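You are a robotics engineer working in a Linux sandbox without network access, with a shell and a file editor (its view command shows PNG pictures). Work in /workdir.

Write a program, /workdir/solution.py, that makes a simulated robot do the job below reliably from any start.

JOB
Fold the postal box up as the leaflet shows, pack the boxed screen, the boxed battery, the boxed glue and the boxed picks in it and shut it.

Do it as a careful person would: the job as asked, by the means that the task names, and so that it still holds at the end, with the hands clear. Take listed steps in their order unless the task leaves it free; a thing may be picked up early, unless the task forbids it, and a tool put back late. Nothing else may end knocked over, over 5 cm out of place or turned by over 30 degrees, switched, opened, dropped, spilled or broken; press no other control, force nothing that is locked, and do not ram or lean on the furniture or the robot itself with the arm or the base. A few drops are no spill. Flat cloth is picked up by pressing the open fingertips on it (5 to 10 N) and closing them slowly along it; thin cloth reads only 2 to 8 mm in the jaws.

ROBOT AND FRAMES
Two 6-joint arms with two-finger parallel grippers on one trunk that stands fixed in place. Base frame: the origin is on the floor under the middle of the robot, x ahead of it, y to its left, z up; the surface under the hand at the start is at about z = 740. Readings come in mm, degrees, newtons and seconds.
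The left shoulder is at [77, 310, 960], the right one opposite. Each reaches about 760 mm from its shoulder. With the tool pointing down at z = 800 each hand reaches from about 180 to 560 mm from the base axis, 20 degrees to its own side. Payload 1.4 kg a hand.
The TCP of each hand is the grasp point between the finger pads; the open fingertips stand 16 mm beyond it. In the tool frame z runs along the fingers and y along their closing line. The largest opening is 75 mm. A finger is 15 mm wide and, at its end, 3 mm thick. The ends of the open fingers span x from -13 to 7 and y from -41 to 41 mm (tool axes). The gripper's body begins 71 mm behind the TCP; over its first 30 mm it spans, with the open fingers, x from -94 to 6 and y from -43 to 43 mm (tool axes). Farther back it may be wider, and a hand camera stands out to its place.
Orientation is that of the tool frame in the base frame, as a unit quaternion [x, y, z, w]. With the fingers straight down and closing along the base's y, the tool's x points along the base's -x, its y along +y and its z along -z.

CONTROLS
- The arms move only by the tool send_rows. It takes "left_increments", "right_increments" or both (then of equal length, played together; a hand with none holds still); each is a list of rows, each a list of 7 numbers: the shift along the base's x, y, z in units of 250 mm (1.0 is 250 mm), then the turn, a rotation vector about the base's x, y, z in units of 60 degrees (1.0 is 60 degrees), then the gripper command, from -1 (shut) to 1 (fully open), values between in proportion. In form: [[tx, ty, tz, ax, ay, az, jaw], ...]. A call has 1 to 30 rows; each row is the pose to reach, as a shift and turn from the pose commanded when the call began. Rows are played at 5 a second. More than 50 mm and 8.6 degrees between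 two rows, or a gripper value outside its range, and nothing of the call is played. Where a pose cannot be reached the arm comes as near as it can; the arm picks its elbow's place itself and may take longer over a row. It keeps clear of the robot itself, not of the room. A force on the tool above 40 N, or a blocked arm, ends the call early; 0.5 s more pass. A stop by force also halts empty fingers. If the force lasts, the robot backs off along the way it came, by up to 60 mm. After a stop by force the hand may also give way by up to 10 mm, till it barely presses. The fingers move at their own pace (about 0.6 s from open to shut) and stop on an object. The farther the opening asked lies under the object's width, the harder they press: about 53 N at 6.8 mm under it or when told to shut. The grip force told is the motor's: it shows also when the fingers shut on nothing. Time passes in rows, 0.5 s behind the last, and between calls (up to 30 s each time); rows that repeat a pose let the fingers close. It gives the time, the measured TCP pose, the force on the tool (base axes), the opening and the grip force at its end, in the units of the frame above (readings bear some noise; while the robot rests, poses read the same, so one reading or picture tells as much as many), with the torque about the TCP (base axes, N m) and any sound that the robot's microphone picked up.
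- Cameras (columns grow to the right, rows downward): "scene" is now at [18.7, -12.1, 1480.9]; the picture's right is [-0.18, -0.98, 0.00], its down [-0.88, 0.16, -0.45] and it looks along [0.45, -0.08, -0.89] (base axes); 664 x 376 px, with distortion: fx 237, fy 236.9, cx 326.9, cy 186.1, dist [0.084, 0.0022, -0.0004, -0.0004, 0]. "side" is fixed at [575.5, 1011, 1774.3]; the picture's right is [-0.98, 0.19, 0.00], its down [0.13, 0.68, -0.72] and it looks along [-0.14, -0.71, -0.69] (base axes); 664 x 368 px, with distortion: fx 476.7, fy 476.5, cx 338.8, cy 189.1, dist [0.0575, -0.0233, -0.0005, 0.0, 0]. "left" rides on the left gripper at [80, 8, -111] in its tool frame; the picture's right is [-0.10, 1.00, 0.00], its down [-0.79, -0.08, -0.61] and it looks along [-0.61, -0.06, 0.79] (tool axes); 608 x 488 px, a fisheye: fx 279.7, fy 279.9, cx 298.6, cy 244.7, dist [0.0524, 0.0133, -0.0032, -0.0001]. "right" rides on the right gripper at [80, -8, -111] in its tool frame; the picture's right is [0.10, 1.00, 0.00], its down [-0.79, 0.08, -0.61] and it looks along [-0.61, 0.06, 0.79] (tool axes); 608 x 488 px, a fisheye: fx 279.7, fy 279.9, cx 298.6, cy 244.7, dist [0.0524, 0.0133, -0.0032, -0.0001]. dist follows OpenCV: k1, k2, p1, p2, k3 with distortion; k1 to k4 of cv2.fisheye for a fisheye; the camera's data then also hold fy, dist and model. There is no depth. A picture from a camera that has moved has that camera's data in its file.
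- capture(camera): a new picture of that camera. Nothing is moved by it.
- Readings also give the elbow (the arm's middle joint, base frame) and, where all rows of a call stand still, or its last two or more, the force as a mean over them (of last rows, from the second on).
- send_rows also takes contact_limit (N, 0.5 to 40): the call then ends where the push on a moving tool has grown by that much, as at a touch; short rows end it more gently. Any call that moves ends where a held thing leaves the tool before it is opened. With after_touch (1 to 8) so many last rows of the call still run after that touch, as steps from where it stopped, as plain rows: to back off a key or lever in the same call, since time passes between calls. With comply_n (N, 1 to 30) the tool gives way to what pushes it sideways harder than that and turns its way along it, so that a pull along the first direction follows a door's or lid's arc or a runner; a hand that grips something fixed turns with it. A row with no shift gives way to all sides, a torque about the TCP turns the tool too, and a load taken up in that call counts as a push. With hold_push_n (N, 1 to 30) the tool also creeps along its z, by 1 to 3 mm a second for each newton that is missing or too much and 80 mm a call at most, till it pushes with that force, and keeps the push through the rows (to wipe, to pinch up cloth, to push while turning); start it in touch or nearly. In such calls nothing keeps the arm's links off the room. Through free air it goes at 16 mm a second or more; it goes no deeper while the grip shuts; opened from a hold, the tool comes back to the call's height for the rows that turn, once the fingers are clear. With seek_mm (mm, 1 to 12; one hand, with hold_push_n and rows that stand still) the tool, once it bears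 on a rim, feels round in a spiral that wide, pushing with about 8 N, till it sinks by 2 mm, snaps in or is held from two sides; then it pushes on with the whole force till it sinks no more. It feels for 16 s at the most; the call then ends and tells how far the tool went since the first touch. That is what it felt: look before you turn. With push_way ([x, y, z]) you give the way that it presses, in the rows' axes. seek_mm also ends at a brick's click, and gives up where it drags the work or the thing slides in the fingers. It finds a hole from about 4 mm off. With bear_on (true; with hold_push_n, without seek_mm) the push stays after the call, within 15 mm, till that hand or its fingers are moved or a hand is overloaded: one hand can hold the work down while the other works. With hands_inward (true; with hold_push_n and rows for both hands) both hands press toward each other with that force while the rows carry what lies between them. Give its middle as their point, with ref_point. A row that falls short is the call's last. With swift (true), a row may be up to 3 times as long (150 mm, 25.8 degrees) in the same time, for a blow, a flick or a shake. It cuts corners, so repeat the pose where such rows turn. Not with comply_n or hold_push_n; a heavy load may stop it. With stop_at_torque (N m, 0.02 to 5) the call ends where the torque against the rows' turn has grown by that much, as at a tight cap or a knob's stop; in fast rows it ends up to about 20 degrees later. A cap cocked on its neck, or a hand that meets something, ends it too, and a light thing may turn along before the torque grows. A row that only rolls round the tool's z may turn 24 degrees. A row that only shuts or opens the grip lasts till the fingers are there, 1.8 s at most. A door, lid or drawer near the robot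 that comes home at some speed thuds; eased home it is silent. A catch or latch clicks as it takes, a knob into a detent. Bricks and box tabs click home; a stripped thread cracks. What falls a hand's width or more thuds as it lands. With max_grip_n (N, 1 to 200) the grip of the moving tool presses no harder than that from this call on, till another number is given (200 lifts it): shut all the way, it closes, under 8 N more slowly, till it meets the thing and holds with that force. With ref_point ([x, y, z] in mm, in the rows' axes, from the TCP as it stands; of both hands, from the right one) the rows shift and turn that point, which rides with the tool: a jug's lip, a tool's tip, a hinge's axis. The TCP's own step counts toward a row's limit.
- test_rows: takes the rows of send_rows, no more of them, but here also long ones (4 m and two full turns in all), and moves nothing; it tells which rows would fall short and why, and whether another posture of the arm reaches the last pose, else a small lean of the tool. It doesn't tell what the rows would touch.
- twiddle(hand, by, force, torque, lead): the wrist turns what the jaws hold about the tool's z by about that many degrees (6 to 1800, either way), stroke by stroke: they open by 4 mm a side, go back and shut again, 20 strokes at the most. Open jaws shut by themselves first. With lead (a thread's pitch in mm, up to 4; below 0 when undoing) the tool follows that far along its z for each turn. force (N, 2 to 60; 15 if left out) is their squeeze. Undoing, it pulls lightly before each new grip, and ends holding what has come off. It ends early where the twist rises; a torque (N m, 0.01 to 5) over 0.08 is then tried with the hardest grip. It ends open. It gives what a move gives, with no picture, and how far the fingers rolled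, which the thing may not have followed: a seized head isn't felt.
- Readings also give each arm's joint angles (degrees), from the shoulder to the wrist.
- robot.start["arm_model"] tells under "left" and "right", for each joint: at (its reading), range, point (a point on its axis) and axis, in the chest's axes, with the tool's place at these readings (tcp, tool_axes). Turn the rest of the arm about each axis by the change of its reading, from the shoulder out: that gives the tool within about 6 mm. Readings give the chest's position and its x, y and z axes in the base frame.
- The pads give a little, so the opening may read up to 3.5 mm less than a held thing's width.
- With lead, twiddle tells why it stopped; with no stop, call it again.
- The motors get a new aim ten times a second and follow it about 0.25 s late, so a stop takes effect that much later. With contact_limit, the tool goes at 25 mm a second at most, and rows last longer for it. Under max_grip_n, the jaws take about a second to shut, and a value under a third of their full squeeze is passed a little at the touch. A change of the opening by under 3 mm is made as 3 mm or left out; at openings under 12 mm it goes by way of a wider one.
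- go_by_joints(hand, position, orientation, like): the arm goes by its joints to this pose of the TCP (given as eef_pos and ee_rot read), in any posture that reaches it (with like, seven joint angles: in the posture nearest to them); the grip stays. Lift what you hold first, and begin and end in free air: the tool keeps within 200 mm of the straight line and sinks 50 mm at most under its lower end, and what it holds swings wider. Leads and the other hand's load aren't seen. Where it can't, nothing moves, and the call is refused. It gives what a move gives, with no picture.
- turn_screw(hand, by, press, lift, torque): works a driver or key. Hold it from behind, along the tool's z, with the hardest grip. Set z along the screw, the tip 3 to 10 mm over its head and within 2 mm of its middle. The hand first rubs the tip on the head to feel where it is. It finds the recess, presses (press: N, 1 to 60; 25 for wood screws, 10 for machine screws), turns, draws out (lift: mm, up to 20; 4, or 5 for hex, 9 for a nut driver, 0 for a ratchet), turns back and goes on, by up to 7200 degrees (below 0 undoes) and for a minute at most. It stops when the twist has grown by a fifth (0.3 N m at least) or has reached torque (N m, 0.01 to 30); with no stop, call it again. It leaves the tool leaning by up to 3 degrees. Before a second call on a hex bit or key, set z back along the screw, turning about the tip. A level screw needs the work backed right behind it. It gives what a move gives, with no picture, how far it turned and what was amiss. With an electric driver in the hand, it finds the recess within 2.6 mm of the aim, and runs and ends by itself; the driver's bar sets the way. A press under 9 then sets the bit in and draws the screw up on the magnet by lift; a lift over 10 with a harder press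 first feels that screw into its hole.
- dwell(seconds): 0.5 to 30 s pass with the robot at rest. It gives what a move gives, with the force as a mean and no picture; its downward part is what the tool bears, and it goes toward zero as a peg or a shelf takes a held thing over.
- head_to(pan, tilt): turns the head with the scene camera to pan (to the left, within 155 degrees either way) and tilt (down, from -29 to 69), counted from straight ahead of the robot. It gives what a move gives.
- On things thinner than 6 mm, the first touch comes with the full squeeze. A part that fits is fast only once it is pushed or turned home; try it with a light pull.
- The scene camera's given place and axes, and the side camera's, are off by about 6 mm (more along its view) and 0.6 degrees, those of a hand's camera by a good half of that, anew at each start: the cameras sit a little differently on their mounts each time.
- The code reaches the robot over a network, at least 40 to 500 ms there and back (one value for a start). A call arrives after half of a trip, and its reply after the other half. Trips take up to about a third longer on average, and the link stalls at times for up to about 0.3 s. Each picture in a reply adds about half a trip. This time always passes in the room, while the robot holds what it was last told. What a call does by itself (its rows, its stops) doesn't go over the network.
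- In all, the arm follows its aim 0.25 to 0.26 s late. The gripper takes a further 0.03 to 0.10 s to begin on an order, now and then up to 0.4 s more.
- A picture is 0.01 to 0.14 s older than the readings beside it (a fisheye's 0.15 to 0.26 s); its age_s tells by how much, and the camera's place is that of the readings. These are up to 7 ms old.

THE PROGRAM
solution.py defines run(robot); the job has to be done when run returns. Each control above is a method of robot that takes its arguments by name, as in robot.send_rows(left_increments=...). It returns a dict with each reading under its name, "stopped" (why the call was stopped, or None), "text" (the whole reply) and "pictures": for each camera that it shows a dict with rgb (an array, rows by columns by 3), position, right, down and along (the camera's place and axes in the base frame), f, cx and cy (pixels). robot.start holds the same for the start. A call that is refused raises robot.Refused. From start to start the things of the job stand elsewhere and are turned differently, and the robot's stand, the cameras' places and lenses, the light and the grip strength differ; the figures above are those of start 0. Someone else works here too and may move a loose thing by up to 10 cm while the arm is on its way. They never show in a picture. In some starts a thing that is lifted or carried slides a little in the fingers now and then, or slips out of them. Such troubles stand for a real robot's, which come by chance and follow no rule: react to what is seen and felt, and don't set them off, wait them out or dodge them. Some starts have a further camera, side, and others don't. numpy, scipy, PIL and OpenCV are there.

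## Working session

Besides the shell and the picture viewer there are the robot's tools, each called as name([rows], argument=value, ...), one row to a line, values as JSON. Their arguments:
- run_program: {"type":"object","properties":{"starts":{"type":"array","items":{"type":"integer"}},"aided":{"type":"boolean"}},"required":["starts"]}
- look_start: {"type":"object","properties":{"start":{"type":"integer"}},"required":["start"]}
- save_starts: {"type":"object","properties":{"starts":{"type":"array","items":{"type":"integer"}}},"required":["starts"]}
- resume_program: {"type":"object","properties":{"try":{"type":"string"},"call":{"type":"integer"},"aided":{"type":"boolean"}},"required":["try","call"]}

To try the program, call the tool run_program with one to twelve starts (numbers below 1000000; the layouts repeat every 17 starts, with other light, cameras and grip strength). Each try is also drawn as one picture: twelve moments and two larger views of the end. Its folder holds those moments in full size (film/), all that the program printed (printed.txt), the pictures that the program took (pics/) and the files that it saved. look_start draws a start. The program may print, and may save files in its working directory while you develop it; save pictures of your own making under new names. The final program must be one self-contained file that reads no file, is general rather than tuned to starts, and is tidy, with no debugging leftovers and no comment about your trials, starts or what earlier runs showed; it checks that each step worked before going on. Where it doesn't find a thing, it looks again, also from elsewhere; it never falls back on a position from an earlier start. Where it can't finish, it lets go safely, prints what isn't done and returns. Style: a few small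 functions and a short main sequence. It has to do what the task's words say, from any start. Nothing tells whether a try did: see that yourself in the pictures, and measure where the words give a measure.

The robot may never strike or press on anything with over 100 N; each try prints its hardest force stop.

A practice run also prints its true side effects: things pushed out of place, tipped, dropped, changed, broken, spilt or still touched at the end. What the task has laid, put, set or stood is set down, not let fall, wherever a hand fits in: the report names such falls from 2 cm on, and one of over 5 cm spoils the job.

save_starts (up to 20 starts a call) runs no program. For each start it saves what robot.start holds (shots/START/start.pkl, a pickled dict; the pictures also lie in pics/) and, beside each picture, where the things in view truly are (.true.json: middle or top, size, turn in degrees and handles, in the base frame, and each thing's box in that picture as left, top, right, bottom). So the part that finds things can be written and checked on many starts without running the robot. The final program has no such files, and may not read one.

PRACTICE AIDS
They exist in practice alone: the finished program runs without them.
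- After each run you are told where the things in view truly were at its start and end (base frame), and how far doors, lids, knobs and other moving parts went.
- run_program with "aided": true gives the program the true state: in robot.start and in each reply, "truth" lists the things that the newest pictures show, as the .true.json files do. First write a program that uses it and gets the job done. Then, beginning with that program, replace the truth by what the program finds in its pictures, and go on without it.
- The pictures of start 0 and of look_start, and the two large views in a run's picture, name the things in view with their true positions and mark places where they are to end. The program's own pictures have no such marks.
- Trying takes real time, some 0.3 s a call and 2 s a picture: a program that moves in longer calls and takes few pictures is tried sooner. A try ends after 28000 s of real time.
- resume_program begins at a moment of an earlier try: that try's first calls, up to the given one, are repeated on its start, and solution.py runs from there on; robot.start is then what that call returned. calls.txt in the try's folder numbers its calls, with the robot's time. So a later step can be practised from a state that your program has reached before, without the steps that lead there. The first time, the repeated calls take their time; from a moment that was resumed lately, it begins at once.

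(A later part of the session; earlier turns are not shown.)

```bash
cd /workdir/dev; cat p_blank.py p_box.py
```

```text
# ---------------------------------------------------------------- finding the blank

CARD = 3.0
# half of the flat blank's outline in its own frame: x across, y toward the lid, origin in the floor's middle
OUTLINE = np.array([
    (0, -182.5), (37, -182.5), (37, -185.5), (69, -185.5), (69, -182.5), (96, -182.5), (99.2, -129), (101, -129),
    (103, -138), (138, -138), (147.7, -119), (148.2, -79), (150, -79), (150, 78), (148.2, 78), (148.2, 115.5),
    (138.4, 134), (103, 134), (99, 135.5), (110, 140), (120.7, 150.2), (130, 164.5), (138.1, 182), (138.1, 262),
    (99, 276.8), (97, 283), (93.6, 283), (81.3, 324), (0, 324)])


def placed(points, spot):
    """Points of the box's frame in the base frame; spot is the floor's x, y and turn."""
    return points @ rot(Z * spot[2]).T + vec(spot[0], spot[1], TABLE)


def outline_samples(step=6.0):
    points, normals = [], []
    for a, b in zip(OUTLINE, OUTLINE[1:]):
        length = np.linalg.norm(b - a)
        t = (b - a) / length
        for d in np.arange(3, length - 2.9, step) if length > 10 else []:
            for s in (1, -1):
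                points.append([s * (a[0] + t[0] * d), a[1] + t[1] * d, CARD])
                normals.append([s * t[1], -t[0], 0])
    return np.array(points), np.array(normals)


def card_map(rgb, wood):
    """1 where the picture is bright and bluer than the table, 0 on the table."""
    rgb = rgb + 1
    tint = np.log(rgb[..., 2] / rgb[..., 0]) - np.log(wood[2] / wood[0])
    return np.clip((tint - 0.1) / 0.15, 0, 1) * (rgb[..., 2] > wood[2])


def search_blank(view):
    """The blank's rough spot and how well it matches."""
    res = 4.0
    x, y = np.arange(-60, 900, res), np.arange(-640, 640, res)
    top = view.from_above(x, y, TABLE + CARD)
    near = top[(x > 300) & (x < 600)].reshape(-1, 3) + 1
    warmth = near[:, 0] / near[:, 2] * (near[:, 1] > np.median(near[:, 1]) * 0.7)
    wood = np.median(near[warmth > np.percentile(warmth, 60)], 0)
    card = card_map(top, wood).astype(np.float32)
    shape = np.vstack([OUTLINE, OUTLINE[::-1] * [-1, 1]]) - [0, 70]
    best = (-1, None)
    for turn in range(0, 360, 4):
        inside = np.zeros((151, 151), np.uint8)
        corners = shape @ rot(Z * turn)[:2, :2].T / res + 75
        cv2.fillPoly(inside, [np.round(corners[:, ::-1]).astype(np.int32)], 1)
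        rim = cv2.dilate(inside, np.ones((9, 9))) - inside
        score = cv2.matchTemplate(card, (inside / inside.sum() - rim / rim.sum()).astype(np.float32), cv2.TM_CCORR)
        i, j = np.unravel_index(score.argmax(), score.shape)
        if score[i, j] > best[0]:
            best = score[i, j], vec(x[i + 75] + 70 * sin(turn), y[j + 75] - 70 * cos(turn), wrap(turn))
    return best


def edge_profiles(view, points, normals, tangents, reach, camera=None):
    """The drop in brightness along a line across each edge: the lines' pixels, their ways and the drops."""
    uv = view.project(points, camera)
    along = view.project(points + tangents, camera) - uv
    n = along[:, ::-1] * [-1, 1] / np.linalg.norm(along, axis=1)[:, None]
    n *= np.sign(((view.project(points + normals, camera) - uv) * n).sum(1))[:, None]
    line = (uv[:, None] + np.arange(-reach - 1, reach + 1.01, 0.5)[:, None] * n[:, None]).astype(np.float32)
    profile = cv2.remap(view.blue, line[..., 0], line[..., 1], cv2.INTER_LINEAR, borderValue=np.nan)
    return line[:, 1:-1], n, (profile[:, :-2] - profile[:, 2:]) / (profile[:, 1:-1] + 30)


def find_edges(*where):
    """Where the card's bright face ends near each outline point: the points found, their pixels and normals."""
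    line, n, drop = edge_profiles(*where)
    drop = np.nan_to_num(drop)
    i, k = np.arange(len(n)), drop[:, 1:-1].argmax(1) + 1
    a, b, c = drop[i, k - 1], drop[i, k], drop[i, k + 1]
    ok = (b > 0.03) & (a > 0) & (c > 0) & (b >= a) & (b >= c)
    shift = 0.25 * (a - c) / np.minimum(a - 2 * b + c, -1e-9)
    return ok, (line[i, k] + shift[:, None] * n)[ok], n[ok]


def match_outline(view, spot, reaches):
    """Fit the camera's place to the flat blank at spot; return the outline points seen, their pixels and normals."""
    points, normals = outline_samples()
    world, facing, x = placed(points, spot), normals @ rot(Z * spot[2]).T, np.zeros(6)
    camera = lambda x: (view.place + x[:3], rot(x[3:]) @ view.axes)
    for reach in reaches:
        ok, uv, n = find_edges(view, world, facing, np.cross(facing, Z), reach, camera(x))
        miss = lambda x: ((view.project(world[ok], camera(x)) - uv) * n).sum(1)
        x = least_squares(lambda x: np.r_[miss(x), x[:3] / 30, x[3:] / 6], x, loss='cauchy', f_scale=reach / 5).x
    good = np.abs(miss(x)) < 1.0
    return points[ok][good], uv[good], n[good]


def fit_spot(view, spot):
    points, uv, n = match_outline(view, spot, (6, 4, 3, 2))
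    return least_squares(lambda s: ((view.project(placed(points, s)) - uv) * n).sum(1), spot).x


def find_fingertips(views):
    """Pixels of the two fingertips in pictures that one camera took with its fingers open."""
    grey = np.max([v.rgb.astype(np.float32).mean(2) for v in views], 0)
    found = []
    for u0, v0 in ((226, 210), (372, 210)):
        patch = cv2.resize(grey[v0 - 30:v0 + 25, u0 - 28:u0 + 28], None, fx=4, fy=4, interpolation=cv2.INTER_CUBIC)
        labels = cv2.connectedComponents((patch < np.percentile(patch, [4, 55]).mean()).astype(np.uint8))[1]
        v, u = np.nonzero(labels == np.bincount(labels[-1][labels[-1] > 0], minlength=1).argmax())
        found.append((u0 - 28.4 + u[v <= v.min() + 8].mean() / 4, v0 - 30.5 + v.min() / 4))
    return np.array(found)


def calibrate(rig, spot, views):
    """Fit the errors of both arms and of the scene camera, and the blank's spot, to pictures of the blank."""
    opened = [[v for v in views if v.arm is arm and v.width > 70] for arm in rig.arms]
    tips = [(vs[0], find_fingertips(vs)) for vs in opened]
    x = prior = np.r_[Arm.PRIOR, Arm.PRIOR, np.zeros(6), spot]
    spread = np.r_[Arm.SPREAD, Arm.SPREAD, [7.0] * 3, [0.6] * 3, 30, 30, 10]
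    share = {rig.left: slice(0, 21), rig.right: slice(21, 42), None: slice(42, 48)}
    camera = functools.cache(lambda view, errors: view.camera(np.array(errors)))

    def edge_misses(x, view, points, uv, n):
        return ((view.project(placed(points, x[48:]), camera(view, tuple(x[share[view.arm]]))) - uv) * n).sum(1)

    def misses(x):
        out = [(x - prior) / spread]
        out += [edge_misses(x, *s) * w * np.sqrt((10 if s[0].arm else 60) / len(s[1])) for s, w in zip(seen, trust)]
        for v, uv in tips:
            p, R = v.arm.true_pose(v.motors, v.joints, x[share[v.arm]])
            ends = p + np.array([[5.5, -38.8, 0], [5.5, 38.8, 0]]) @ R.T
            out.append((v.project(ends, v.camera(x[share[v.arm]])) - uv).ravel() / 0.7)
        return np.concatenate(out)

    for reaches in ((26, 16, 8, 4, 3), (8, 4, 3), (4, 3)):
        seen = [(v, *match_outline(v, x[48:], reaches if v.arm else (5, 3, 2))) for v in views]
        seen = [s for s in seen if len(s[1]) > 50]
        trust = np.ones(len(seen))
        for _ in range(3):
            x = least_squares(misses, x, x_scale=spread, max_nfev=4).x
            scatter = np.array([np.sqrt(np.mean(edge_misses(x, *s) ** 2)) for s in seen])
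            trust = 1 / np.sqrt(1 + (scatter / 1.5) ** 4)
        rig.left.errors, rig.right.errors, rig.scene_errors = x[:21], x[21:42], x[42:48]
        for v in views:
            v.place, v.axes = v.camera(x[share[v.arm]])
    return x[48:], scatter


def tool(heading, lean=0.0, toward=0.0):
    """Fingers down with the hand's camera looking along heading, then leaned so that they point toward a heading."""
    return rot(lean * vec(sin(toward), -cos(toward), 0)) @ rot(Z * heading) @ DOWN


def parked(arm):
    return vec(270, 470 * arm.side, 990), tool(20 * arm.side)


def survey(rig, arm, spot):
    """Pictures of the blank by one hand's camera from several postures."""
    s, views = arm.side, []
    x = np.clip(spot[0] - 30, 330, 400)
    for dx, y, z, heading, lean, toward, opening in (
            (-80, 230, 900, -50, 10, -50, 75), (0, 60, 850, -130, 30, -40, 75), (60, -60, 840, -140, 15, -60, 75),
            (70, -40, 830, -30, 15, -20, 0), (-30, -60, 820, 40, 20, -90, 0), (-30, 70, 820, -10, 12, 170, 0),
            (-110, 60, 830, 0, 20, 0, 0), (90, 170, 840, -110, 20, -110, 75)):
        rig.move({arm: [(vec(x + dx, y * s, z), tool(heading * s, lean, toward * s), opening)]}, rest=2)
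        views.append(rig.look(arm))
    rig.move({arm: [(vec(300, 300 * s, 950), tool(0)), parked(arm)]})
    return views


def find_blank(rig):
    rig.move({arm: [parked(arm)] for arm in rig.arms})
    rig.take(rig.robot.head_to(pan=0, tilt=60))
    scene = rig.look()
    score, spot = search_blank(scene)
    spot = fit_spot(scene, spot)
    views = [scene] + survey(rig, rig.left, spot) + survey(rig, rig.right, spot)
    rough = spot
    spot, scatter = calibrate(rig, spot, views)
    for arm in rig.arms:
        arm.white = card_tint([v for v in views if v.arm is arm], spot)
    log('blank', f'{score:.2f}', rough, spot, len(scatter), scatter, (rig.left.white * 100).round(), (rig.right.white * 100).round())
    return spot


# ---------------------------------------------------------------- the box

def panels():
    """Each panel's parent, its outward way, its crease's distance from the floor's middle and its outline, lying flat."""
    whole = lambda half: [(-u, v) for u, v in half[::-1]] + half
    found = {'floor': (None, None, 0, whole([(101.3, -81.3), (101.3, 81.3)])),
             'front': ('floor', -Y, 81.3, whole([(101, -81.3), (101, -129)])),
             'top': ('front', -Y, 129, whole([(99.2, -129), (99, -136)])),
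             'inner': ('top', -Y, 136, whole([(99, -136), (96, -182.5)])),
             'back': ('floor', Y, 81.3, whole([(101, 81.3), (101, 130)])),
             'lid': ('back', Y, 130, whole([(97, 130), (97, 283)])),
             'flap': ('lid', Y, 283, whole([(93.6, 283), (81.3, 324)]))}
    for s, name in ((-1, 'near '), (1, 'far ')):
        own = lambda shape: [(s * u, v) for u, v in shape]
        found[name + 'side'] = 'floor', s * X, 101.3, own([(101.3, -79), (150, -79), (150, 78), (101.3, 78)])
        found[name + 'front ear'] = name + 'side', -Y, 79, own([(103, -79), (103, -138), (138, -138), (147.7, -119), (148.2, -79)])
        found[name + 'back ear'] = name + 'side', Y, 78, own([(103, 78), (103, 134), (138.4, 134), (148.2, 115.5), (148.2, 78)])
        found[name + 'wing'] = 'lid', s * X, 97, own([(97, 135.5), (110, 140), (120.7, 150.2), (130, 164.5), (138.1, 182), (138.1, 262), (97, 277.5)])
    return found


def borders(shape):
    """Starts, ends and outward normals of a convex outline's sides."""
    a = np.c_[shape, np.full(len(shape), CARD / 2)]
    b = np.roll(a, -1, 0)
    n = np.cross(b - a, Z) / np.linalg.norm(b - a, axis=1)[:, None]
    return a, b, n * np.sign(((a - a.mean(0)) * n).sum(1))[:, None]


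def rim(name, step=5.0):
    """Points along a flat panel's outline, their outward normals, and whether they lie on a cut edge."""
    points, normals = [], []
    for a, b, n in zip(*BORDERS[name]):
        length = np.linalg.norm(b - a)
        for d in np.arange(3, length - 2.9, step):
            points.append(a + (b - a) * d / length)
            normals.append(n)
    points, normals = np.array(points), np.array(normals)
    joined = [other for other in PANELS if PANELS[other][0] == name or other == PANELS[name][0]]
    return points, normals, ~np.any([covers(other, points + normals) for other in joined], 0)


def covers(name, points):
    a, _, n = BORDERS[name]
    return (points @ n.T <= (a * n).sum(1)).all(1)


PANELS = panels()
BORDERS = {name: borders(PANELS[name][3]) for name in PANELS}
RIMS = {name: rim(name) for name in PANELS}


class Box:
    """Where the box lies and how it is folded. Its frame has u away from the robot, v toward the lid and z up."""

    def __init__(self, spot):
        self.side = 1 if abs(spot[2]) > 90 else -1
        self.origin = vec(spot[0], spot[1], TABLE)
        self.axes = rot(Z * (spot[2] + 90 * (1 + self.side))) * [1, -self.side, 1]
        self.angles = dict.fromkeys(PANELS, 0.0)

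    def at(self, p):
        return self.origin + np.asarray(p, float) @ self.axes.T

    def pose(self, p, R):
        """A hand's pose in the box's frame as one in the base frame."""
        return self.at(p), self.axes @ R * [1, -self.side, 1]

    def local(self, p):
        return (p - self.origin) @ self.axes

    @property
    def turn(self):
        return angle(self.axes[1, 0], self.axes[0, 0])

    def folding(self, name):
        """Turn and shift that take a panel from the flat blank to its place in the box's frame."""
        parent, out, distance, _ = PANELS[name]
        if not parent:
            return np.eye(3), np.zeros(3)
        R, t = self.folding(parent)
        Q, crease = rot(np.cross(out, Z) * self.angles[name]), out * distance + Z * CARD / 2
        return R @ Q, t + R @ (crease - Q @ crease)

    def on(self, name, p):
        R, t = self.folding(name)
        return np.asarray(p, float) @ R.T + t

    def changed(self, shift=(0, 0, 0), turn=(0, 0, 0), angles=()):
        other = copy.copy(self)
        other.origin, other.axes = self.origin + shift, rot(turn) @ self.axes
        other.angles = {**self.angles, **dict(angles)}
        return other

    def nearest_card(self, eye, points):
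        """How far short of each point the line of sight meets card; very negative if it never does."""
        depth = np.full(len(points), -1e6)
        for name in PANELS:
            R, t = self.folding(name)
            e, p = (eye - t) @ R, (points - t) @ R
            s = (CARD / 2 - e[2]) / (p[:, 2] - e[2] + 1e-9)
            hit = covers(name, e + s[:, None] * (p - e)) & (s > 0)
            depth[hit] = np.maximum(depth, (1 - s) * np.linalg.norm(p - e, axis=1))[hit]
        return depth

    def edges(self, eye, names=PANELS):
        """Where a bright face is seen to end: per panel, the flat points, the ways across and the ways along."""
        eye, found = self.local(eye), {}
        for name in names:
            (R, t), (points, normals, cut) = self.folding(name), RIMS[name]
            rays = (eye - t) @ R - points
            rays /= np.linalg.norm(rays, axis=1)[:, None]
            facing = np.sign(rays[:, 2:]) * Z
            face = points + facing * CARD / 2
            probes = np.vstack([face - 2 * normals, face + 3 * normals, face + 9 * normals]) @ R.T + t
            inside, close, farther = self.nearest_card(eye, probes).reshape(3, -1)
            brown = cut & ((rays * normals).sum(1) > 0.3) & (close < -2)
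            on_table = (np.maximum(close, farther) < -1e5) & (np.abs(rays[:, 2]) > 0.2)
            seen = (brown | on_table) & (inside < 1)
            if seen.any():
                found[name] = np.stack([face, np.where(brown[:, None], -facing, normals), np.cross(normals, Z)])[:, seen]
        return found

    def placed(self, edges):
        """Edges in the base frame."""
        parts = [np.empty((3, 0, 3))]
        for name, flat in edges.items():
            R, t = self.folding(name)
            parts.append(flat @ R.T + [[t], [0 * t], [0 * t]])
        points, across, along = np.concatenate(parts, 1) @ self.axes.T
        return self.origin + points, across, along
```

```bash
cd /workdir/dev; cat p_see.py p_item.py
```

```text
# ---------------------------------------------------------------- seeing the box

def register(view, box, loose=(), reaches=(12, 7, 4, 3)):
    """Fit the box's pose and its loose creases to a picture; return the box and the share of its edges that fit."""
    spread = np.r_[8, 8, 1.2, 0.3, 0.3, 3, [12] * len(loose)]
    moved = lambda x: box.changed(x[:3], x[3:6], {name: box.angles[name] + a for name, a in zip(loose, x[6:])})
    x = np.zeros(len(spread))
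    for reach in reaches:
        edges = moved(x).edges(view.place)
        ok, uv, n = find_edges(view, *moved(x).placed(edges), reach)
        if ok.sum() < 20:
            return box, 0.0
        miss = lambda x: ((view.project(moved(x).placed(edges)[0][ok]) - uv) * n).sum(1)
        soft = lambda d, scale: np.sign(d) * scale * np.sqrt(np.log1p((d / scale) ** 2))
        x = least_squares(lambda x: np.r_[soft(miss(x), reach / 4) * 0.3, x / spread], x, x_scale=spread, max_nfev=6).x
    in_sight = np.isfinite(edge_profiles(view, *moved(x).placed(edges), 1)[2]).all(1)
    return moved(x), (np.abs(miss(x)) < 1.5).sum() / max(in_sight.sum(), 40)


def measure(view, box, name, low, high, step=2.0):
    """The angle of one crease at which the edges that it carries show best, and how well they show."""
    carried = {name}
    for other in PANELS:
        if PANELS[other][0] in carried:
            carried.add(other)
    angles, scores = np.arange(low, high + 0.1, step), []
    for a in angles:
        bent = box.changed(angles={name: a})
        edges = bent.edges(view.place, sorted(carried))
        drop = edge_profiles(view, *bent.placed(edges), 1)[2] if edges else np.empty((0, 1))
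        drop = drop[np.isfinite(drop).all(1)].max(1)
        scores.append(np.clip(drop / 0.1, 0, 1).sum() / (len(drop) + 8))
    scores = cv2.GaussianBlur(np.array(scores)[None], (3, 1), 0.5)[0]
    return angles[scores.argmax()], scores.max()


# ---------------------------------------------------------------- seeing the four small boxes

# length, width and height; colour against the card's; place in the postal box as u, v and turn
Item = collections.namedtuple('Item', 'name hand size tint place')
ITEMS = (Item('screen', 'left', (132, 59, 18), (0.5, -0.38), (22, 38, 0)),
         Item('battery', 'left', (82, 52, 18), (-0.17, -0.04), (48, -27, 0)),
         Item('glue', 'right', (100, 24, 20), (0.17, -1.0), (-68, 5, 90)),
         Item('picks', 'right', (62, 45, 17), (-0.33, 0.4), (-24.5, -30, 90)))
OTHER_TINTS = ((0, 0.03), (0.11, -0.22), (0.2, -0.42))


def radius(item):
    return np.hypot(*item.size[:2]) / 2


def corners(item, spot):
    """An item's corners when it lies at spot, which holds its foot's x, y and z and its turn."""
    signs = np.array([(a, b, c) for c in (0, 1) for a in (-0.5, 0.5) for b in (-0.5, 0.5)])
    return signs * item.size @ rot(Z * spot[3]).T + spot[:3]


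def tints(view):
    logs = np.log(cv2.GaussianBlur(view.rgb.astype(np.float32), (0, 0), 1.0) + 1)
    return logs[..., ::2] - logs[..., 1:2]


def card_tint(views, spot):
    """The colour in which one camera shows the flat blank."""
    grid = placed(np.stack(np.broadcast_arrays(np.arange(-80, 80, 8.)[:, None], np.arange(-60, 260, 8.), CARD), -1), spot)
    seen = [v.sample(tints(v), grid)[(v.sample(v.blue, grid) > 60) & (v.sample(v.rgb, grid).max(2) < 245)] for v in views]
    return np.median(np.concatenate(seen), 0)


def item_mask(view, item):
    tint = tints(view) - view.arm.white
    known = np.array([item.tint, *OTHER_TINTS, *(other.tint for other in ITEMS if other is not item)], np.float32)
    mask = np.linalg.norm(tint[:, :, None] - known, axis=3).argmin(2) == 0
    green = view.rgb[..., 1]
    mask &= (green > 12) & (green < np.percentile(green, 85) * (0.55 if item.name == 'battery' else 9))
    mask = cv2.morphologyEx(mask.astype(np.float32), cv2.MORPH_OPEN, np.ones((2, 2)))
    return cv2.morphologyEx(mask, cv2.MORPH_CLOSE, np.ones((5, 5)))


def find_item(view, item, near, half=130, res=0.7):
    """The best match for an item that rests at near's height: how many mm its outline is off, and its spot."""
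    x, y = (c + np.arange(-half, half, res) for c in near[:2])
    top, eye = near[2] + item.size[2], view.place
    mask = view.sample(item_mask(view, item), np.stack(np.broadcast_arrays(x[:, None], y, top), -1)) > 0.5
    ways = np.stack([cos(np.arange(0, 360, 10)), sin(np.arange(0, 360, 10))])
    best = (np.inf, None)
    for contour in cv2.findContours(mask.astype(np.uint8), cv2.RETR_EXTERNAL, cv2.CHAIN_APPROX_SIMPLE)[0]:
        hull = (cv2.convexHull(contour)[:, 0, ::-1] * res + [x[0], y[0]]).astype(np.float32)
        if not 0.5 < cv2.contourArea(hull) / item.size[0] / item.size[1] < 2.5:
            continue

        def misses(s):
            c = corners(item, vec(s[0], s[1], near[2], s[2])) - eye
            outline = (eye + c * (top - eye[2]) / c[:, 2:])[:, :2]
            return np.r_[(outline @ ways).max(0) + s[3] - (hull @ ways).max(0), s[3]]

        middle, sides, turn = cv2.minAreaRect(hull)
        fit = least_squares(misses, [*middle, turn + 90 * (sides[0] < sides[1]), 0], loss='soft_l1')
        miss = np.sqrt(np.mean(fit.fun ** 2))
        if miss < best[0]:
            best = miss, vec(*fit.x[:2], near[2], fit.x[2])
    return best
```

```bash
cd /workdir/dev; cat p_pack.py full.py d_dev.py build.py lg
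```

```text
# ---------------------------------------------------------------- moving things

WORK = vec(388, 0)


def slide(rig, paths, press):
    """Draw something flat over the table under the shut fingertips; paths holds each arm's points and its turn."""
    ways = {}
    for arm, (points, R) in paths.items():
        turns = [arm.eased(p + 15 * Z, R) for p in points]
        poses = [(p - low_corner(Q), Q) for p, Q in zip(points, turns)]
        pulls = [0.35 * d / (np.linalg.norm(d) + 0.3) for d in np.gradient(points, axis=0)]
        rig.travel(arm, (poses[0][0] + 15 * Z, poses[0][1], 0), 70, max_grip_n=40)
        drawn = [arm.pressing(*pose, press * (pull - Z)) for pose, pull in zip(poses, pulls)]
        ways[arm] = [poses[0], arm.pressing(*poses[0], -press * Z), *drawn, arm.pressing(*poses[-1], -press * Z),
                     poses[-1], (poses[-1][0] + 20 * Z, poses[-1][1])]
    rig.follow(ways, step=8)


def between(first, last, n):
    """Spots on the way from one to another; their last number is a turn."""
    last = np.r_[last[:-1], first[-1] + wrap(last[-1] - first[-1])]
    return np.linspace(first, last, n)


def peer(rig, arm, p, distance=105, height=70):
    """Bring a hand's camera to look at a point."""
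    heading = arm.bearing(p)
    poses = [(p - R @ vec(30, 0, distance), R) for R in (tool(heading, lean, heading) for lean in range(0, 61, 4))]
    rig.travel(arm, (*max(poses, key=lambda pose: min(arm.margin(*pose), 7)), 75), height, rest=2)


class Packer:
    """Finds the items, keeps them out of the way and puts them into the box."""

    def __init__(self, job):
        self.job, self.rig, self.spots = job, job.rig, {}

    def arm_for(self, spot):
        return self.rig.left if spot[1] > 0 else self.rig.right

    def away(self, arm):
        self.rig.travel(arm, parked(arm), self.job.headroom)
        self.rig.anchor(arm)

    def scan(self, wanted):
        """Look over the table from above till the wanted items are found."""
        wanted = list(wanted)
        for arm in self.rig.arms:
            for x, y in ((380, 380), (620, 380), (450, 560), (300, 500), (560, 220), (340, 150)):
                if not any(item.hand == arm.hand for item in wanted):
                    break
                near = vec(x, y * arm.side, TABLE)
                peer(self.rig, arm, near, 250, self.job.headroom)
                view = self.rig.look(arm)
                for item in list(wanted):
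                    miss, spot = find_item(view, item, near, 300, 1.5)
                    report_item(self, 'scan', item, miss, spot)
                    if miss < 3:
                        self.spots[item] = spot
                        wanted.remove(item)
        if wanted:
            raise Halt(f'the boxed {wanted[0].name} is not to be found')

    def locate(self, arm, item):
        """Look closely at an item, and search for it if it is not where it was."""
        for _ in range(4):
            near = self.spots[item]
            peer(self.rig, arm, near[:3] + item.size[2] * Z)
            miss, spot = find_item(self.rig.look(arm), item, near, 190)
            report_item(self, 'close', item, miss, spot)
            if miss < 2 and np.linalg.norm((spot - near)[:2]) < 30:
                self.spots[item] = spot
                return spot
            if miss < 6:
                self.spots[item] = spot
            else:
                self.scan([item])
        raise Halt(f'the boxed {item.name} is not seen clearly')

    def grips(self, arm, item, spots):
        """Hand poses that hold an item the same way at each of its spots, or None."""
        for lean in (0, 6, 12, 18, 24, -6, -12, -18):
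            poses = []
            for s in spots:
                turns = [tool(h, lean, h) for h in (s[3], s[3] + 180)]
                options = [(s[:3] + (item.size[2] - 11) * Z - low_corner(R) * Z, R) for R in turns]
                poses.append(max(options, key=lambda o: min(arm.margin(*o), arm.margin(o[0] + 55 * Z, o[1]))))
            if all(arm.margin(p + z * Z, R) > 4 for p, R in poses for z in (0, 55)):
                return poses

    def pick(self, arm, item, pose):
        (p, R), width = pose, item.size[1]
        self.rig.travel(arm, (p + 25 * Z, R, min(width + 24, 75)), 50)
        self.rig.follow({arm: [pose]}, step=8, rest=1)
        self.rig.follow({arm: [(p, R, 0)]}, rest=6, max_grip_n=14)
        log(f'[{self.rig.robot.n}] grip {item.name} w {arm.width} err', arm.pose[0] - p)
        if not width - 5 < arm.width < width + 2.5:
            raise Slipped('the fingers missed')

    def put(self, arm, item, pose):
        (p, R), opening = pose, item.size[1] + 6
        self.rig.follow({arm: [(p + 25 * Z, R)]}, step=15, carrying=True)
        self.rig.follow({arm: [pose, arm.pressing(p, R, -2 * Z)]}, step=6, rest=1, carrying=True)
        log(f'[{self.rig.robot.n}] put {item.name} w {arm.width} err', arm.pose[0] - p, arm.force)
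        self.rig.follow({arm: [(p, R, opening)] * 4 + [(p + 25 * Z, R), (p + 55 * Z, R)]}, step=10)

    def free_spot(self, arm, item, blanks):
        """The nearest place in easy reach where an item is out of the way."""
        spot, r = self.spots[item], radius(item)

        def free(s):
            local = [(corners(item, s) - placed(np.zeros(3), b)) @ rot(Z * b[2]) for b in blanks]
            room = [(165, -205, 345)] * (len(blanks) - 1) + [(175, -290, 435)]
            off = all(c[:, 0].min() > u or c[:, 0].max() < -u or c[:, 1].max() < v0 or c[:, 1].min() > v1 for c, (u, v0, v1) in zip(local, room))
            return off and self.grips(arm, item, [s])

        if free(spot):
            return None
        options = [vec(x, y * arm.side, TABLE, 0) for x in range(345, 500, 15) for y in range(320, 520, 15)]
        options.sort(key=lambda s: np.linalg.norm((s - spot)[:2]))
        others = [(radius(other), s) for other, s in self.spots.items() if other is not item]
        for s in options:
            if all(np.linalg.norm((s - at)[:2]) > r + size for size, at in others) and free(s):
                return s
        raise Halt(f'there is no room for the boxed {item.name}')

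    def draw_near(self, arm, item):
        """Slide an item that lies too far off toward the arm, past the others."""
        spot = self.spots[item]
        others = [(radius(other), s) for other, s in self.spots.items() if other is not item]

        def cost(goal):
            path = np.linspace(spot[:3], goal, 12)[3:]
            crowding = sum(np.clip(size + radius(item) - np.linalg.norm((path - s[:3])[:, :2], axis=1), 0, None).max() for size, s in others)
            return np.linalg.norm(goal - spot[:3]) + 8 * crowding

        base = arm.chain.points[0] * [1, 1, 0] + TABLE * Z
        goal = min((base + r * vec(cos(a), arm.side * sin(a), 0) for a in range(-4, 36, 3) for r in (440, 470, 500)), key=cost)
        slide(self.rig, {arm: (np.linspace(spot[:3], goal, 12) + item.size[2] * Z, tool(arm.bearing(goal)))}, 6)
        self.spots[item] = np.r_[goal, spot[3]]

    def make_room(self, blanks):
        self.scan(ITEMS)
        for item in sorted(ITEMS, key=lambda item: self.spots[item][0]):
            arm = self.arm_for(self.spots[item])
            for _ in range(5):
                spot = self.locate(arm, item)
                if not self.grips(arm, item, [spot]):
                    self.draw_near(arm, item)
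                    continue
                goal = self.free_spot(arm, item, blanks)
                if goal is None:
                    break
                try:
                    here, there = self.grips(arm, item, [spot, goal])
                    self.pick(arm, item, here)
                    self.rig.travel(arm, (there[0] + 28 * Z, there[1]), 38, carrying=True)
                    self.spots[item] = goal
                    self.put(arm, item, there)
                except Slipped as trouble:
                    log('slipped', trouble)
        for arm in self.rig.arms:
            self.away(arm)

    def place_for(self, item):
        u, v, turn = item.place
        return np.r_[self.job.box.at((u, v, CARD)), self.job.box.turn + turn]

    def pack(self, item):
        arm = self.arm_for(self.spots[item])
        height = self.job.headroom if arm is self.job.back else 70
        for _ in range(5):
            spot = self.locate(arm, item)
            goal = self.place_for(item)
            if np.linalg.norm((spot - goal)[:2]) < 8:
                break
            try:
                here, there = self.grips(arm, item, [spot, goal])
                self.pick(arm, item, here)
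                self.rig.travel(arm, (there[0] + 90 * Z, arm.eased(there[0] + 90 * Z, there[1])), height, rest=2, carrying=True)
                self.job.see(arm)
                self.spots[item] = goal = self.place_for(item)
                there = self.grips(arm, item, [spot, goal])[1]
                self.rig.follow({arm: [(there[0] + 55 * Z, there[1])]}, step=15, carrying=True)
                self.put(arm, item, there)
            except Slipped as trouble:
                log('slipped', trouble)
        self.away(arm)


def centre_blank(job, blanks):
    """Slide the blank with both hands to where they reach all of it."""
    rig = job.rig
    for _ in range(3):
        job.look(job.front)
        job.clear(job.front)
        spot = vec(*job.box.origin[:2], job.box.turn + 90 * (1 + job.box.side))
        if np.linalg.norm(spot[:2] - WORK) < 7 and abs(job.box.turn) < 2:
            return
        path = between(spot, blanks[-1], 14)
        slide(rig, {arm: (np.array([placed(vec(50 * job.box.side, v, CARD), s) for s in path]), tool(0, 22, -90 * arm.side))
                    for arm, v in ((job.front, -70), (job.back, 170))}, 14)
        job.box = Box(blanks[-1])
        job.clear(job.back)
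def main(robot, state):
    if state:
        first, job, packer = state; rig = job.rig; rig.robot = robot
    else:
        rig = Rig(robot); first = 0
        job = Job(rig, find_blank(rig)); packer = Packer(job)
    spot = vec(*job.box.origin[:2], job.box.turn + 90 * (1 + job.box.side))
    blanks = between(spot, vec(*WORK, 90 * (1 + job.box.side)), 5)
    F, B = job.front, job.back
    stages = [('room', lambda: packer.make_room(blanks)),
              ('centre', lambda: centre_blank(job, blanks)),
              ('far', lambda: job.raise_side('far ')),
              ('near', lambda: job.raise_side('near ')),
              ('fears', lambda: job.fold_ears(F, B, 'front ear')),
              ('bears', lambda: (job.fold_ears(B, F, 'back ear'), job.clear(B))),
              ('front', job.fold_front),
              ('back', job.raise_back),
              ('fwing', lambda: job.fold_tuck('far wing', vec(97, 225, 0), tool(-90, 15, -90), 160)),
              ('nwing', lambda: job.fold_tuck('near wing', vec(-97, 225, 0), tool(-90, 15, -90), 160)),
              ('flap', lambda: job.fold_tuck('flap', vec(0, 283, 0), tool(0, 15, 0), 98)),
              ('lift', job.lift_lid),
              *[(item.name, functools.partial(packer.pack, item)) for item in ITEMS],
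              ('shut', job.shut)]
    for k, (name, stage) in list(enumerate(stages))[first:]:
        mark(rig, name, (k, job, packer))
        if name == globals().get('UNTIL'): return
        stage()
    print('DONE', robot.last['t'])


# ================================================================ development harness
import sys, pickle, base64, traceback, time
np.set_printoptions(precision=1, suppress=True, linewidth=220)
SHORT = {'back wall': 'B', 'lid': 'L', 'right lid wing': 'Wr', 'left lid wing': 'Wl', 'right back ear': 'EBr', 'left back ear': 'EBl', 'lid flap': 'FL',
         'right side': 'Sr', 'left side': 'Sl', 'front wall': 'F', 'right front ear': 'EFr', 'left front ear': 'EFl', 'wall top': 'T', 'inner wall': 'I'}

class Tap:
    """Counts and logs the calls."""
    def __init__(self, robot, n=0):
        self.r, self.n, self.start, self.Refused = robot, n, robot.start, robot.Refused
        self.views = []; self.truth = None; self.last = robot.start
    def __getattr__(self, name):
        def call(**kw):
            rep = getattr(self.r, name)(**kw); self.n += 1
            if name == 'capture': self.truth = rep.get('truth')
            elif name != 'test_rows':
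                self.last = rep
                if rep.get('stopped'): print(f'   [{self.n}] stopped:', rep['stopped'][:40] if 'as was asked' in rep['stopped'] else rep['stopped'][:250])
                for k in rep:
                    if k not in self.start and k not in ('truth', 'taken') and 'joints allow' not in k and 'mean force' not in k: print(f'   [{self.n}]', k, str(rep[k])[:250])
            return rep
        return call

def truth_line(truth):
    if not truth: return ''
    a = {SHORT[t['name'][11:]]: t['now'] for t in truth if 'now' in t}
    b = [f"box {t['centre']} {t['yaw']:.0f} t{t['tilt']:.0f}" for t in truth if t['name'] == 'postal box']
    return ' '.join(b) + ' ' + ' '.join(f'{k}={a[k]:.0f}' for k in sorted(a) if abs(a[k]) > 0.6)

_look = Rig.look
def look(self, arm=None):
    v = _look(self, arm)
    if isinstance(self.robot, Tap):
        ok, buf = cv2.imencode('.png', v.rgb)
        self.robot.views.append(dict(n=self.robot.n, hand=arm.hand if arm else None, png=buf.tobytes(), data={k: x for k, x in v.data.items() if k != 'rgb'},
                                 place=v.place, axes=v.axes, truth=self.robot.truth, read=self.robot.last and {k: x for k, x in self.robot.last.items() if k not in ('pictures', 'truth', 'text')},
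                                 errors=[a.errors for a in self.arms] + [self.scene_errors]))
    return v
Rig.look = look

def snap(rig, tag, *arms, side=False):
    """Pictures for the log, with the truth."""
    seen = {}
    if side:
        try: rig.robot.capture(camera='side'); seen.update({t['name']: t for t in rig.robot.truth or []})
        except rig.robot.Refused: pass
    for a in arms or [None]:
        rig.look(a); seen.update({t['name']: t for t in rig.robot.truth or []})
    print(f'[{rig.robot.n}] {tag}:', truth_line(list(seen.values())))
    return seen

def mark(rig, name, state):
    robot = rig.robot; rig.robot = None
    open(f'ck_{name}.pkl', 'wb').write(pickle.dumps((robot.n, freeze(state))))
    rig.robot = robot
    print(f'[{robot.n}] checkpoint {name}')

def freeze(o, memo=None):
    memo = {} if memo is None else memo
    if id(o) in memo: return memo[id(o)]
    if type(o).__name__ in ('Rig', 'Arm', 'Chain', 'Job', 'Box', 'Packer'):
        d = memo[id(o)] = {'__cls__': type(o).__name__}
        d.update({k: freeze(v, memo) for k, v in o.__dict__.items()}); return d
    if type(o).__name__ == 'View': return None
    if type(o).__name__ == 'Step': return {'__step__': tuple(o)}
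    if type(o).__name__ == 'Item': return '@' + o.name
    if isinstance(o, (list, tuple)): return type(o)(freeze(v, memo) for v in o)
    if isinstance(o, dict): return {freeze(k): freeze(v, memo) for k, v in o.items()}
    return o

def thaw(o, memo=None):
    memo = {} if memo is None else memo
    if id(o) in memo: return memo[id(o)]
    if isinstance(o, dict) and '__step__' in o: return Step(*o['__step__'])
    if isinstance(o, dict) and '__cls__' in o:
        x = memo[id(o)] = object.__new__(globals()[o['__cls__']])
        x.__dict__.update({k: thaw(v, memo) for k, v in o.items() if k != '__cls__'}); return x
    if isinstance(o, str) and o[:1] == '@': return next(i for i in ITEMS if i.name == o[1:])
    if isinstance(o, (list, tuple)): return type(o)(thaw(v, memo) for v in o)
    if isinstance(o, dict): return {thaw(k): thaw(v, memo) for k, v in o.items()}
    return o

def run(robot):
    old = sys.stdout; sys.stdout = open('log.txt', 'w')
    n, state = (0, None) if not CHECKPOINT else pickle.loads(base64.b64decode(CHECKPOINT))
    tap = Tap(robot, n)
    try:
        main(tap, thaw(state))
    except Exception:
        traceback.print_exc(file=sys.stdout)
    finally:
        sys.stdout.close(); sys.stdout = old
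        pickle.dump(tap.views, open('views.pkl', 'wb'))

def _box(lo, hi, n=(5, 5, 3)):
    return np.stack(np.meshgrid(*[np.linspace(a, b, k) for a, b, k in zip(lo, hi, n)]), -1).reshape(-1, 3)
def hand_cloud(opening):
    f = [(x, s * (opening / 2 + t), -d) for d, t, x0 in ((0, 1.5, -5), (20, 6, -22), (40, 16, -39), (62, 28, -57)) for x in (x0, (x0 + 6) / 2, 6) for s in (-1, 1)]
    f = np.array(f, float); f[:, 1] = f[:, 1].clip(-55, 55)
    return np.vstack([f, _box((-94, -50, -117), (6, 50, -87), (7, 7, 3)), _box((-79, -35, -215), (-9, 35, -117), (4, 4, 6)), _box((68, -22, -148), (105, 22, -112), (3, 3, 3)), _box((6, -8, -130), (70, 8, -115), (4, 2, 2))])
def arm_cloud(arm, p, R, opening):
    """p, R: motor TCP pose."""
    q = arm.chain.inverse(p, R)
    if q is None: return p[None], -99
    pts = arm.chain.forward(q)[2]
    fore = pts[2] + np.linspace(0.3, 1, 6)[:, None] * (pts[3] - pts[2])
    fore = (fore[:, None] + 35 * np.vstack([np.eye(3), -np.eye(3)])).reshape(-1, 3)
    return np.vstack([hand_cloud(opening) @ R.T + p + R @ TIP, fore]), np.minimum(q - arm.chain.limits[:, 0], arm.chain.limits[:, 1] - q).min()
_play = Rig.play
def play(self, tracks, options):
    from scipy.spatial import cKDTree
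    worst = [999, 999, 999]
    n = len(next(iter(tracks.values())))
    for k in sorted({*range(0, n, 2), n - 1}):
        cl = []
        for a in self.arms:
            c, m = arm_cloud(a, *(a.motor_pose(*tracks[a][k][:2]) if a in tracks else a.aim), a.opening); cl.append(c)
            if a in tracks:
                d = np.maximum(c - [150, 999, 855], [0, -999, 770] - c).clip(0)
                worst[1], worst[2] = min(worst[1], np.linalg.norm(d, axis=1).min()), min(worst[2], m)
        worst[0] = min(worst[0], cKDTree(cl[0]).query(cl[1])[0].min())
    if worst[0] < 35 or worst[1] < 20 or worst[2] < 6: print(f'   [{self.robot.n + 1}] TIGHT hands {worst[0]:.0f} platform {worst[1]:.0f} joints {worst[2]:.0f}')
    return _play(self, tracks, options)
Rig.play = play


def local_names(box):
    n, f = ('r', 'l') if box.side > 0 else ('l', 'r')
    d = {'B': 'back', 'L': 'lid', 'FL': 'flap', 'F': 'front', 'T': 'top', 'I': 'inner'}
    for k, name in (('S', 'side'), ('EF', 'front ear'), ('EB', 'back ear'), ('W', 'wing')):
        d[k + n], d[k + f] = 'near ' + name, 'far ' + name
    return d
def true_angles(box, truth):
    names = local_names(box)
    return {names[SHORT[t['name'][11:]]]: t['now'] for t in truth or [] if 'now' in t}
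def abbr(n): return ''.join(w[0] for w in n.split()).upper() if ' ' in n else n
def true_box(truth):
    return ' '.join(f"{t['centre'][0]:.0f},{t['centre'][1]:.0f},{t['centre'][2]:.0f} {t['yaw']:.0f} t{t['tilt']:.0f}" for t in truth or [] if t['name'] == 'postal box')
def report(job, view, box, share):
    t = true_angles(box, job.rig.robot.truth)
    print(f'[{job.rig.robot.n}] look {box.origin} {box.turn:.1f} q{share:.2f} | {true_box(job.rig.robot.truth)} |',
          ' '.join(f"{abbr(n)} {a:.0f}/{t[n]:.0f}" if n in t else f'{abbr(n)} {a:.0f}' for n, a in box.angles.items() if abs(a) > 0.6 or abs(t.get(n, 0)) > 0.6))
NOTES = True
def note(job, arm, text, cams=None):
    if not NOTES: return
    t = {}; last = job.rig.robot.last
    for a in cams or [arm]:
        job.rig.look(a); t.update(true_angles(job.box, job.rig.robot.truth))
    print(f'[{job.rig.robot.n}] {text}: tip {job.tip(arm)} F {job.box.axes.T @ arm.force} w {arm.width:.1f} g {last[arm.hand + "_finger_force"]:.0f} | {true_box(job.rig.robot.truth)} |',
          ' '.join(f'{abbr(n)} {a:.0f}' for n, a in t.items() if abs(a) > 0.6))

def log(*a): print(*a, flush=True)
def report_item(packer, tag, item, miss, spot):
    t = [t for t in packer.rig.robot.truth or [] if t['name'] == 'boxed ' + item.name]
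    if spot is None and not t: return
    print(f'[{packer.rig.robot.n}] {tag} {item.name} miss {miss:.1f} {spot} |', t and f"{t[0]['centre']} {wrap(2 * (t[0]['yaw'] + 90)) / 2} t{t[0]['tilt']}")
#!/usr/bin/env python3
"""build.py exp.py [run_dir checkpoint_name] -> ../solution.py"""
import sys, base64, pickle, os
os.chdir('/workdir/dev')
parts = [p for p in open('PARTS').read().split()]
src = ''.join(open(p).read() for p in parts) + open('d_dev.py').read() + '\n' + open(sys.argv[1]).read()
ck = ''
if len(sys.argv) > 2:
    raw = open(f'/workdir/runs/{sys.argv[2]}/ck_{sys.argv[3]}.pkl', 'rb').read()
    ck = base64.b64encode(raw).decode(); print('resume try', sys.argv[2], 'call', pickle.loads(raw)[0])
src += f'\nCHECKPOINT = {ck!r}\n'
compile(src, 'solution.py', 'exec')
open('/workdir/solution.py', 'w').write(src)
open('/workdir/dev/lib.py', 'w').write(''.join(open(p).read() for p in parts) + open('d_dev.py').read())
#!/bin/bash
cd /workdir/runs; d=${1:-$(ls -dt * | head -1)}; echo $d; grep -v 'the force on the tool changed by' $d/log.txt | grep -v '^blank\|^ \[\|^    [~^]\|^Traceback\|in run$\|main(tap' | cut -c1-${W:-220}
```

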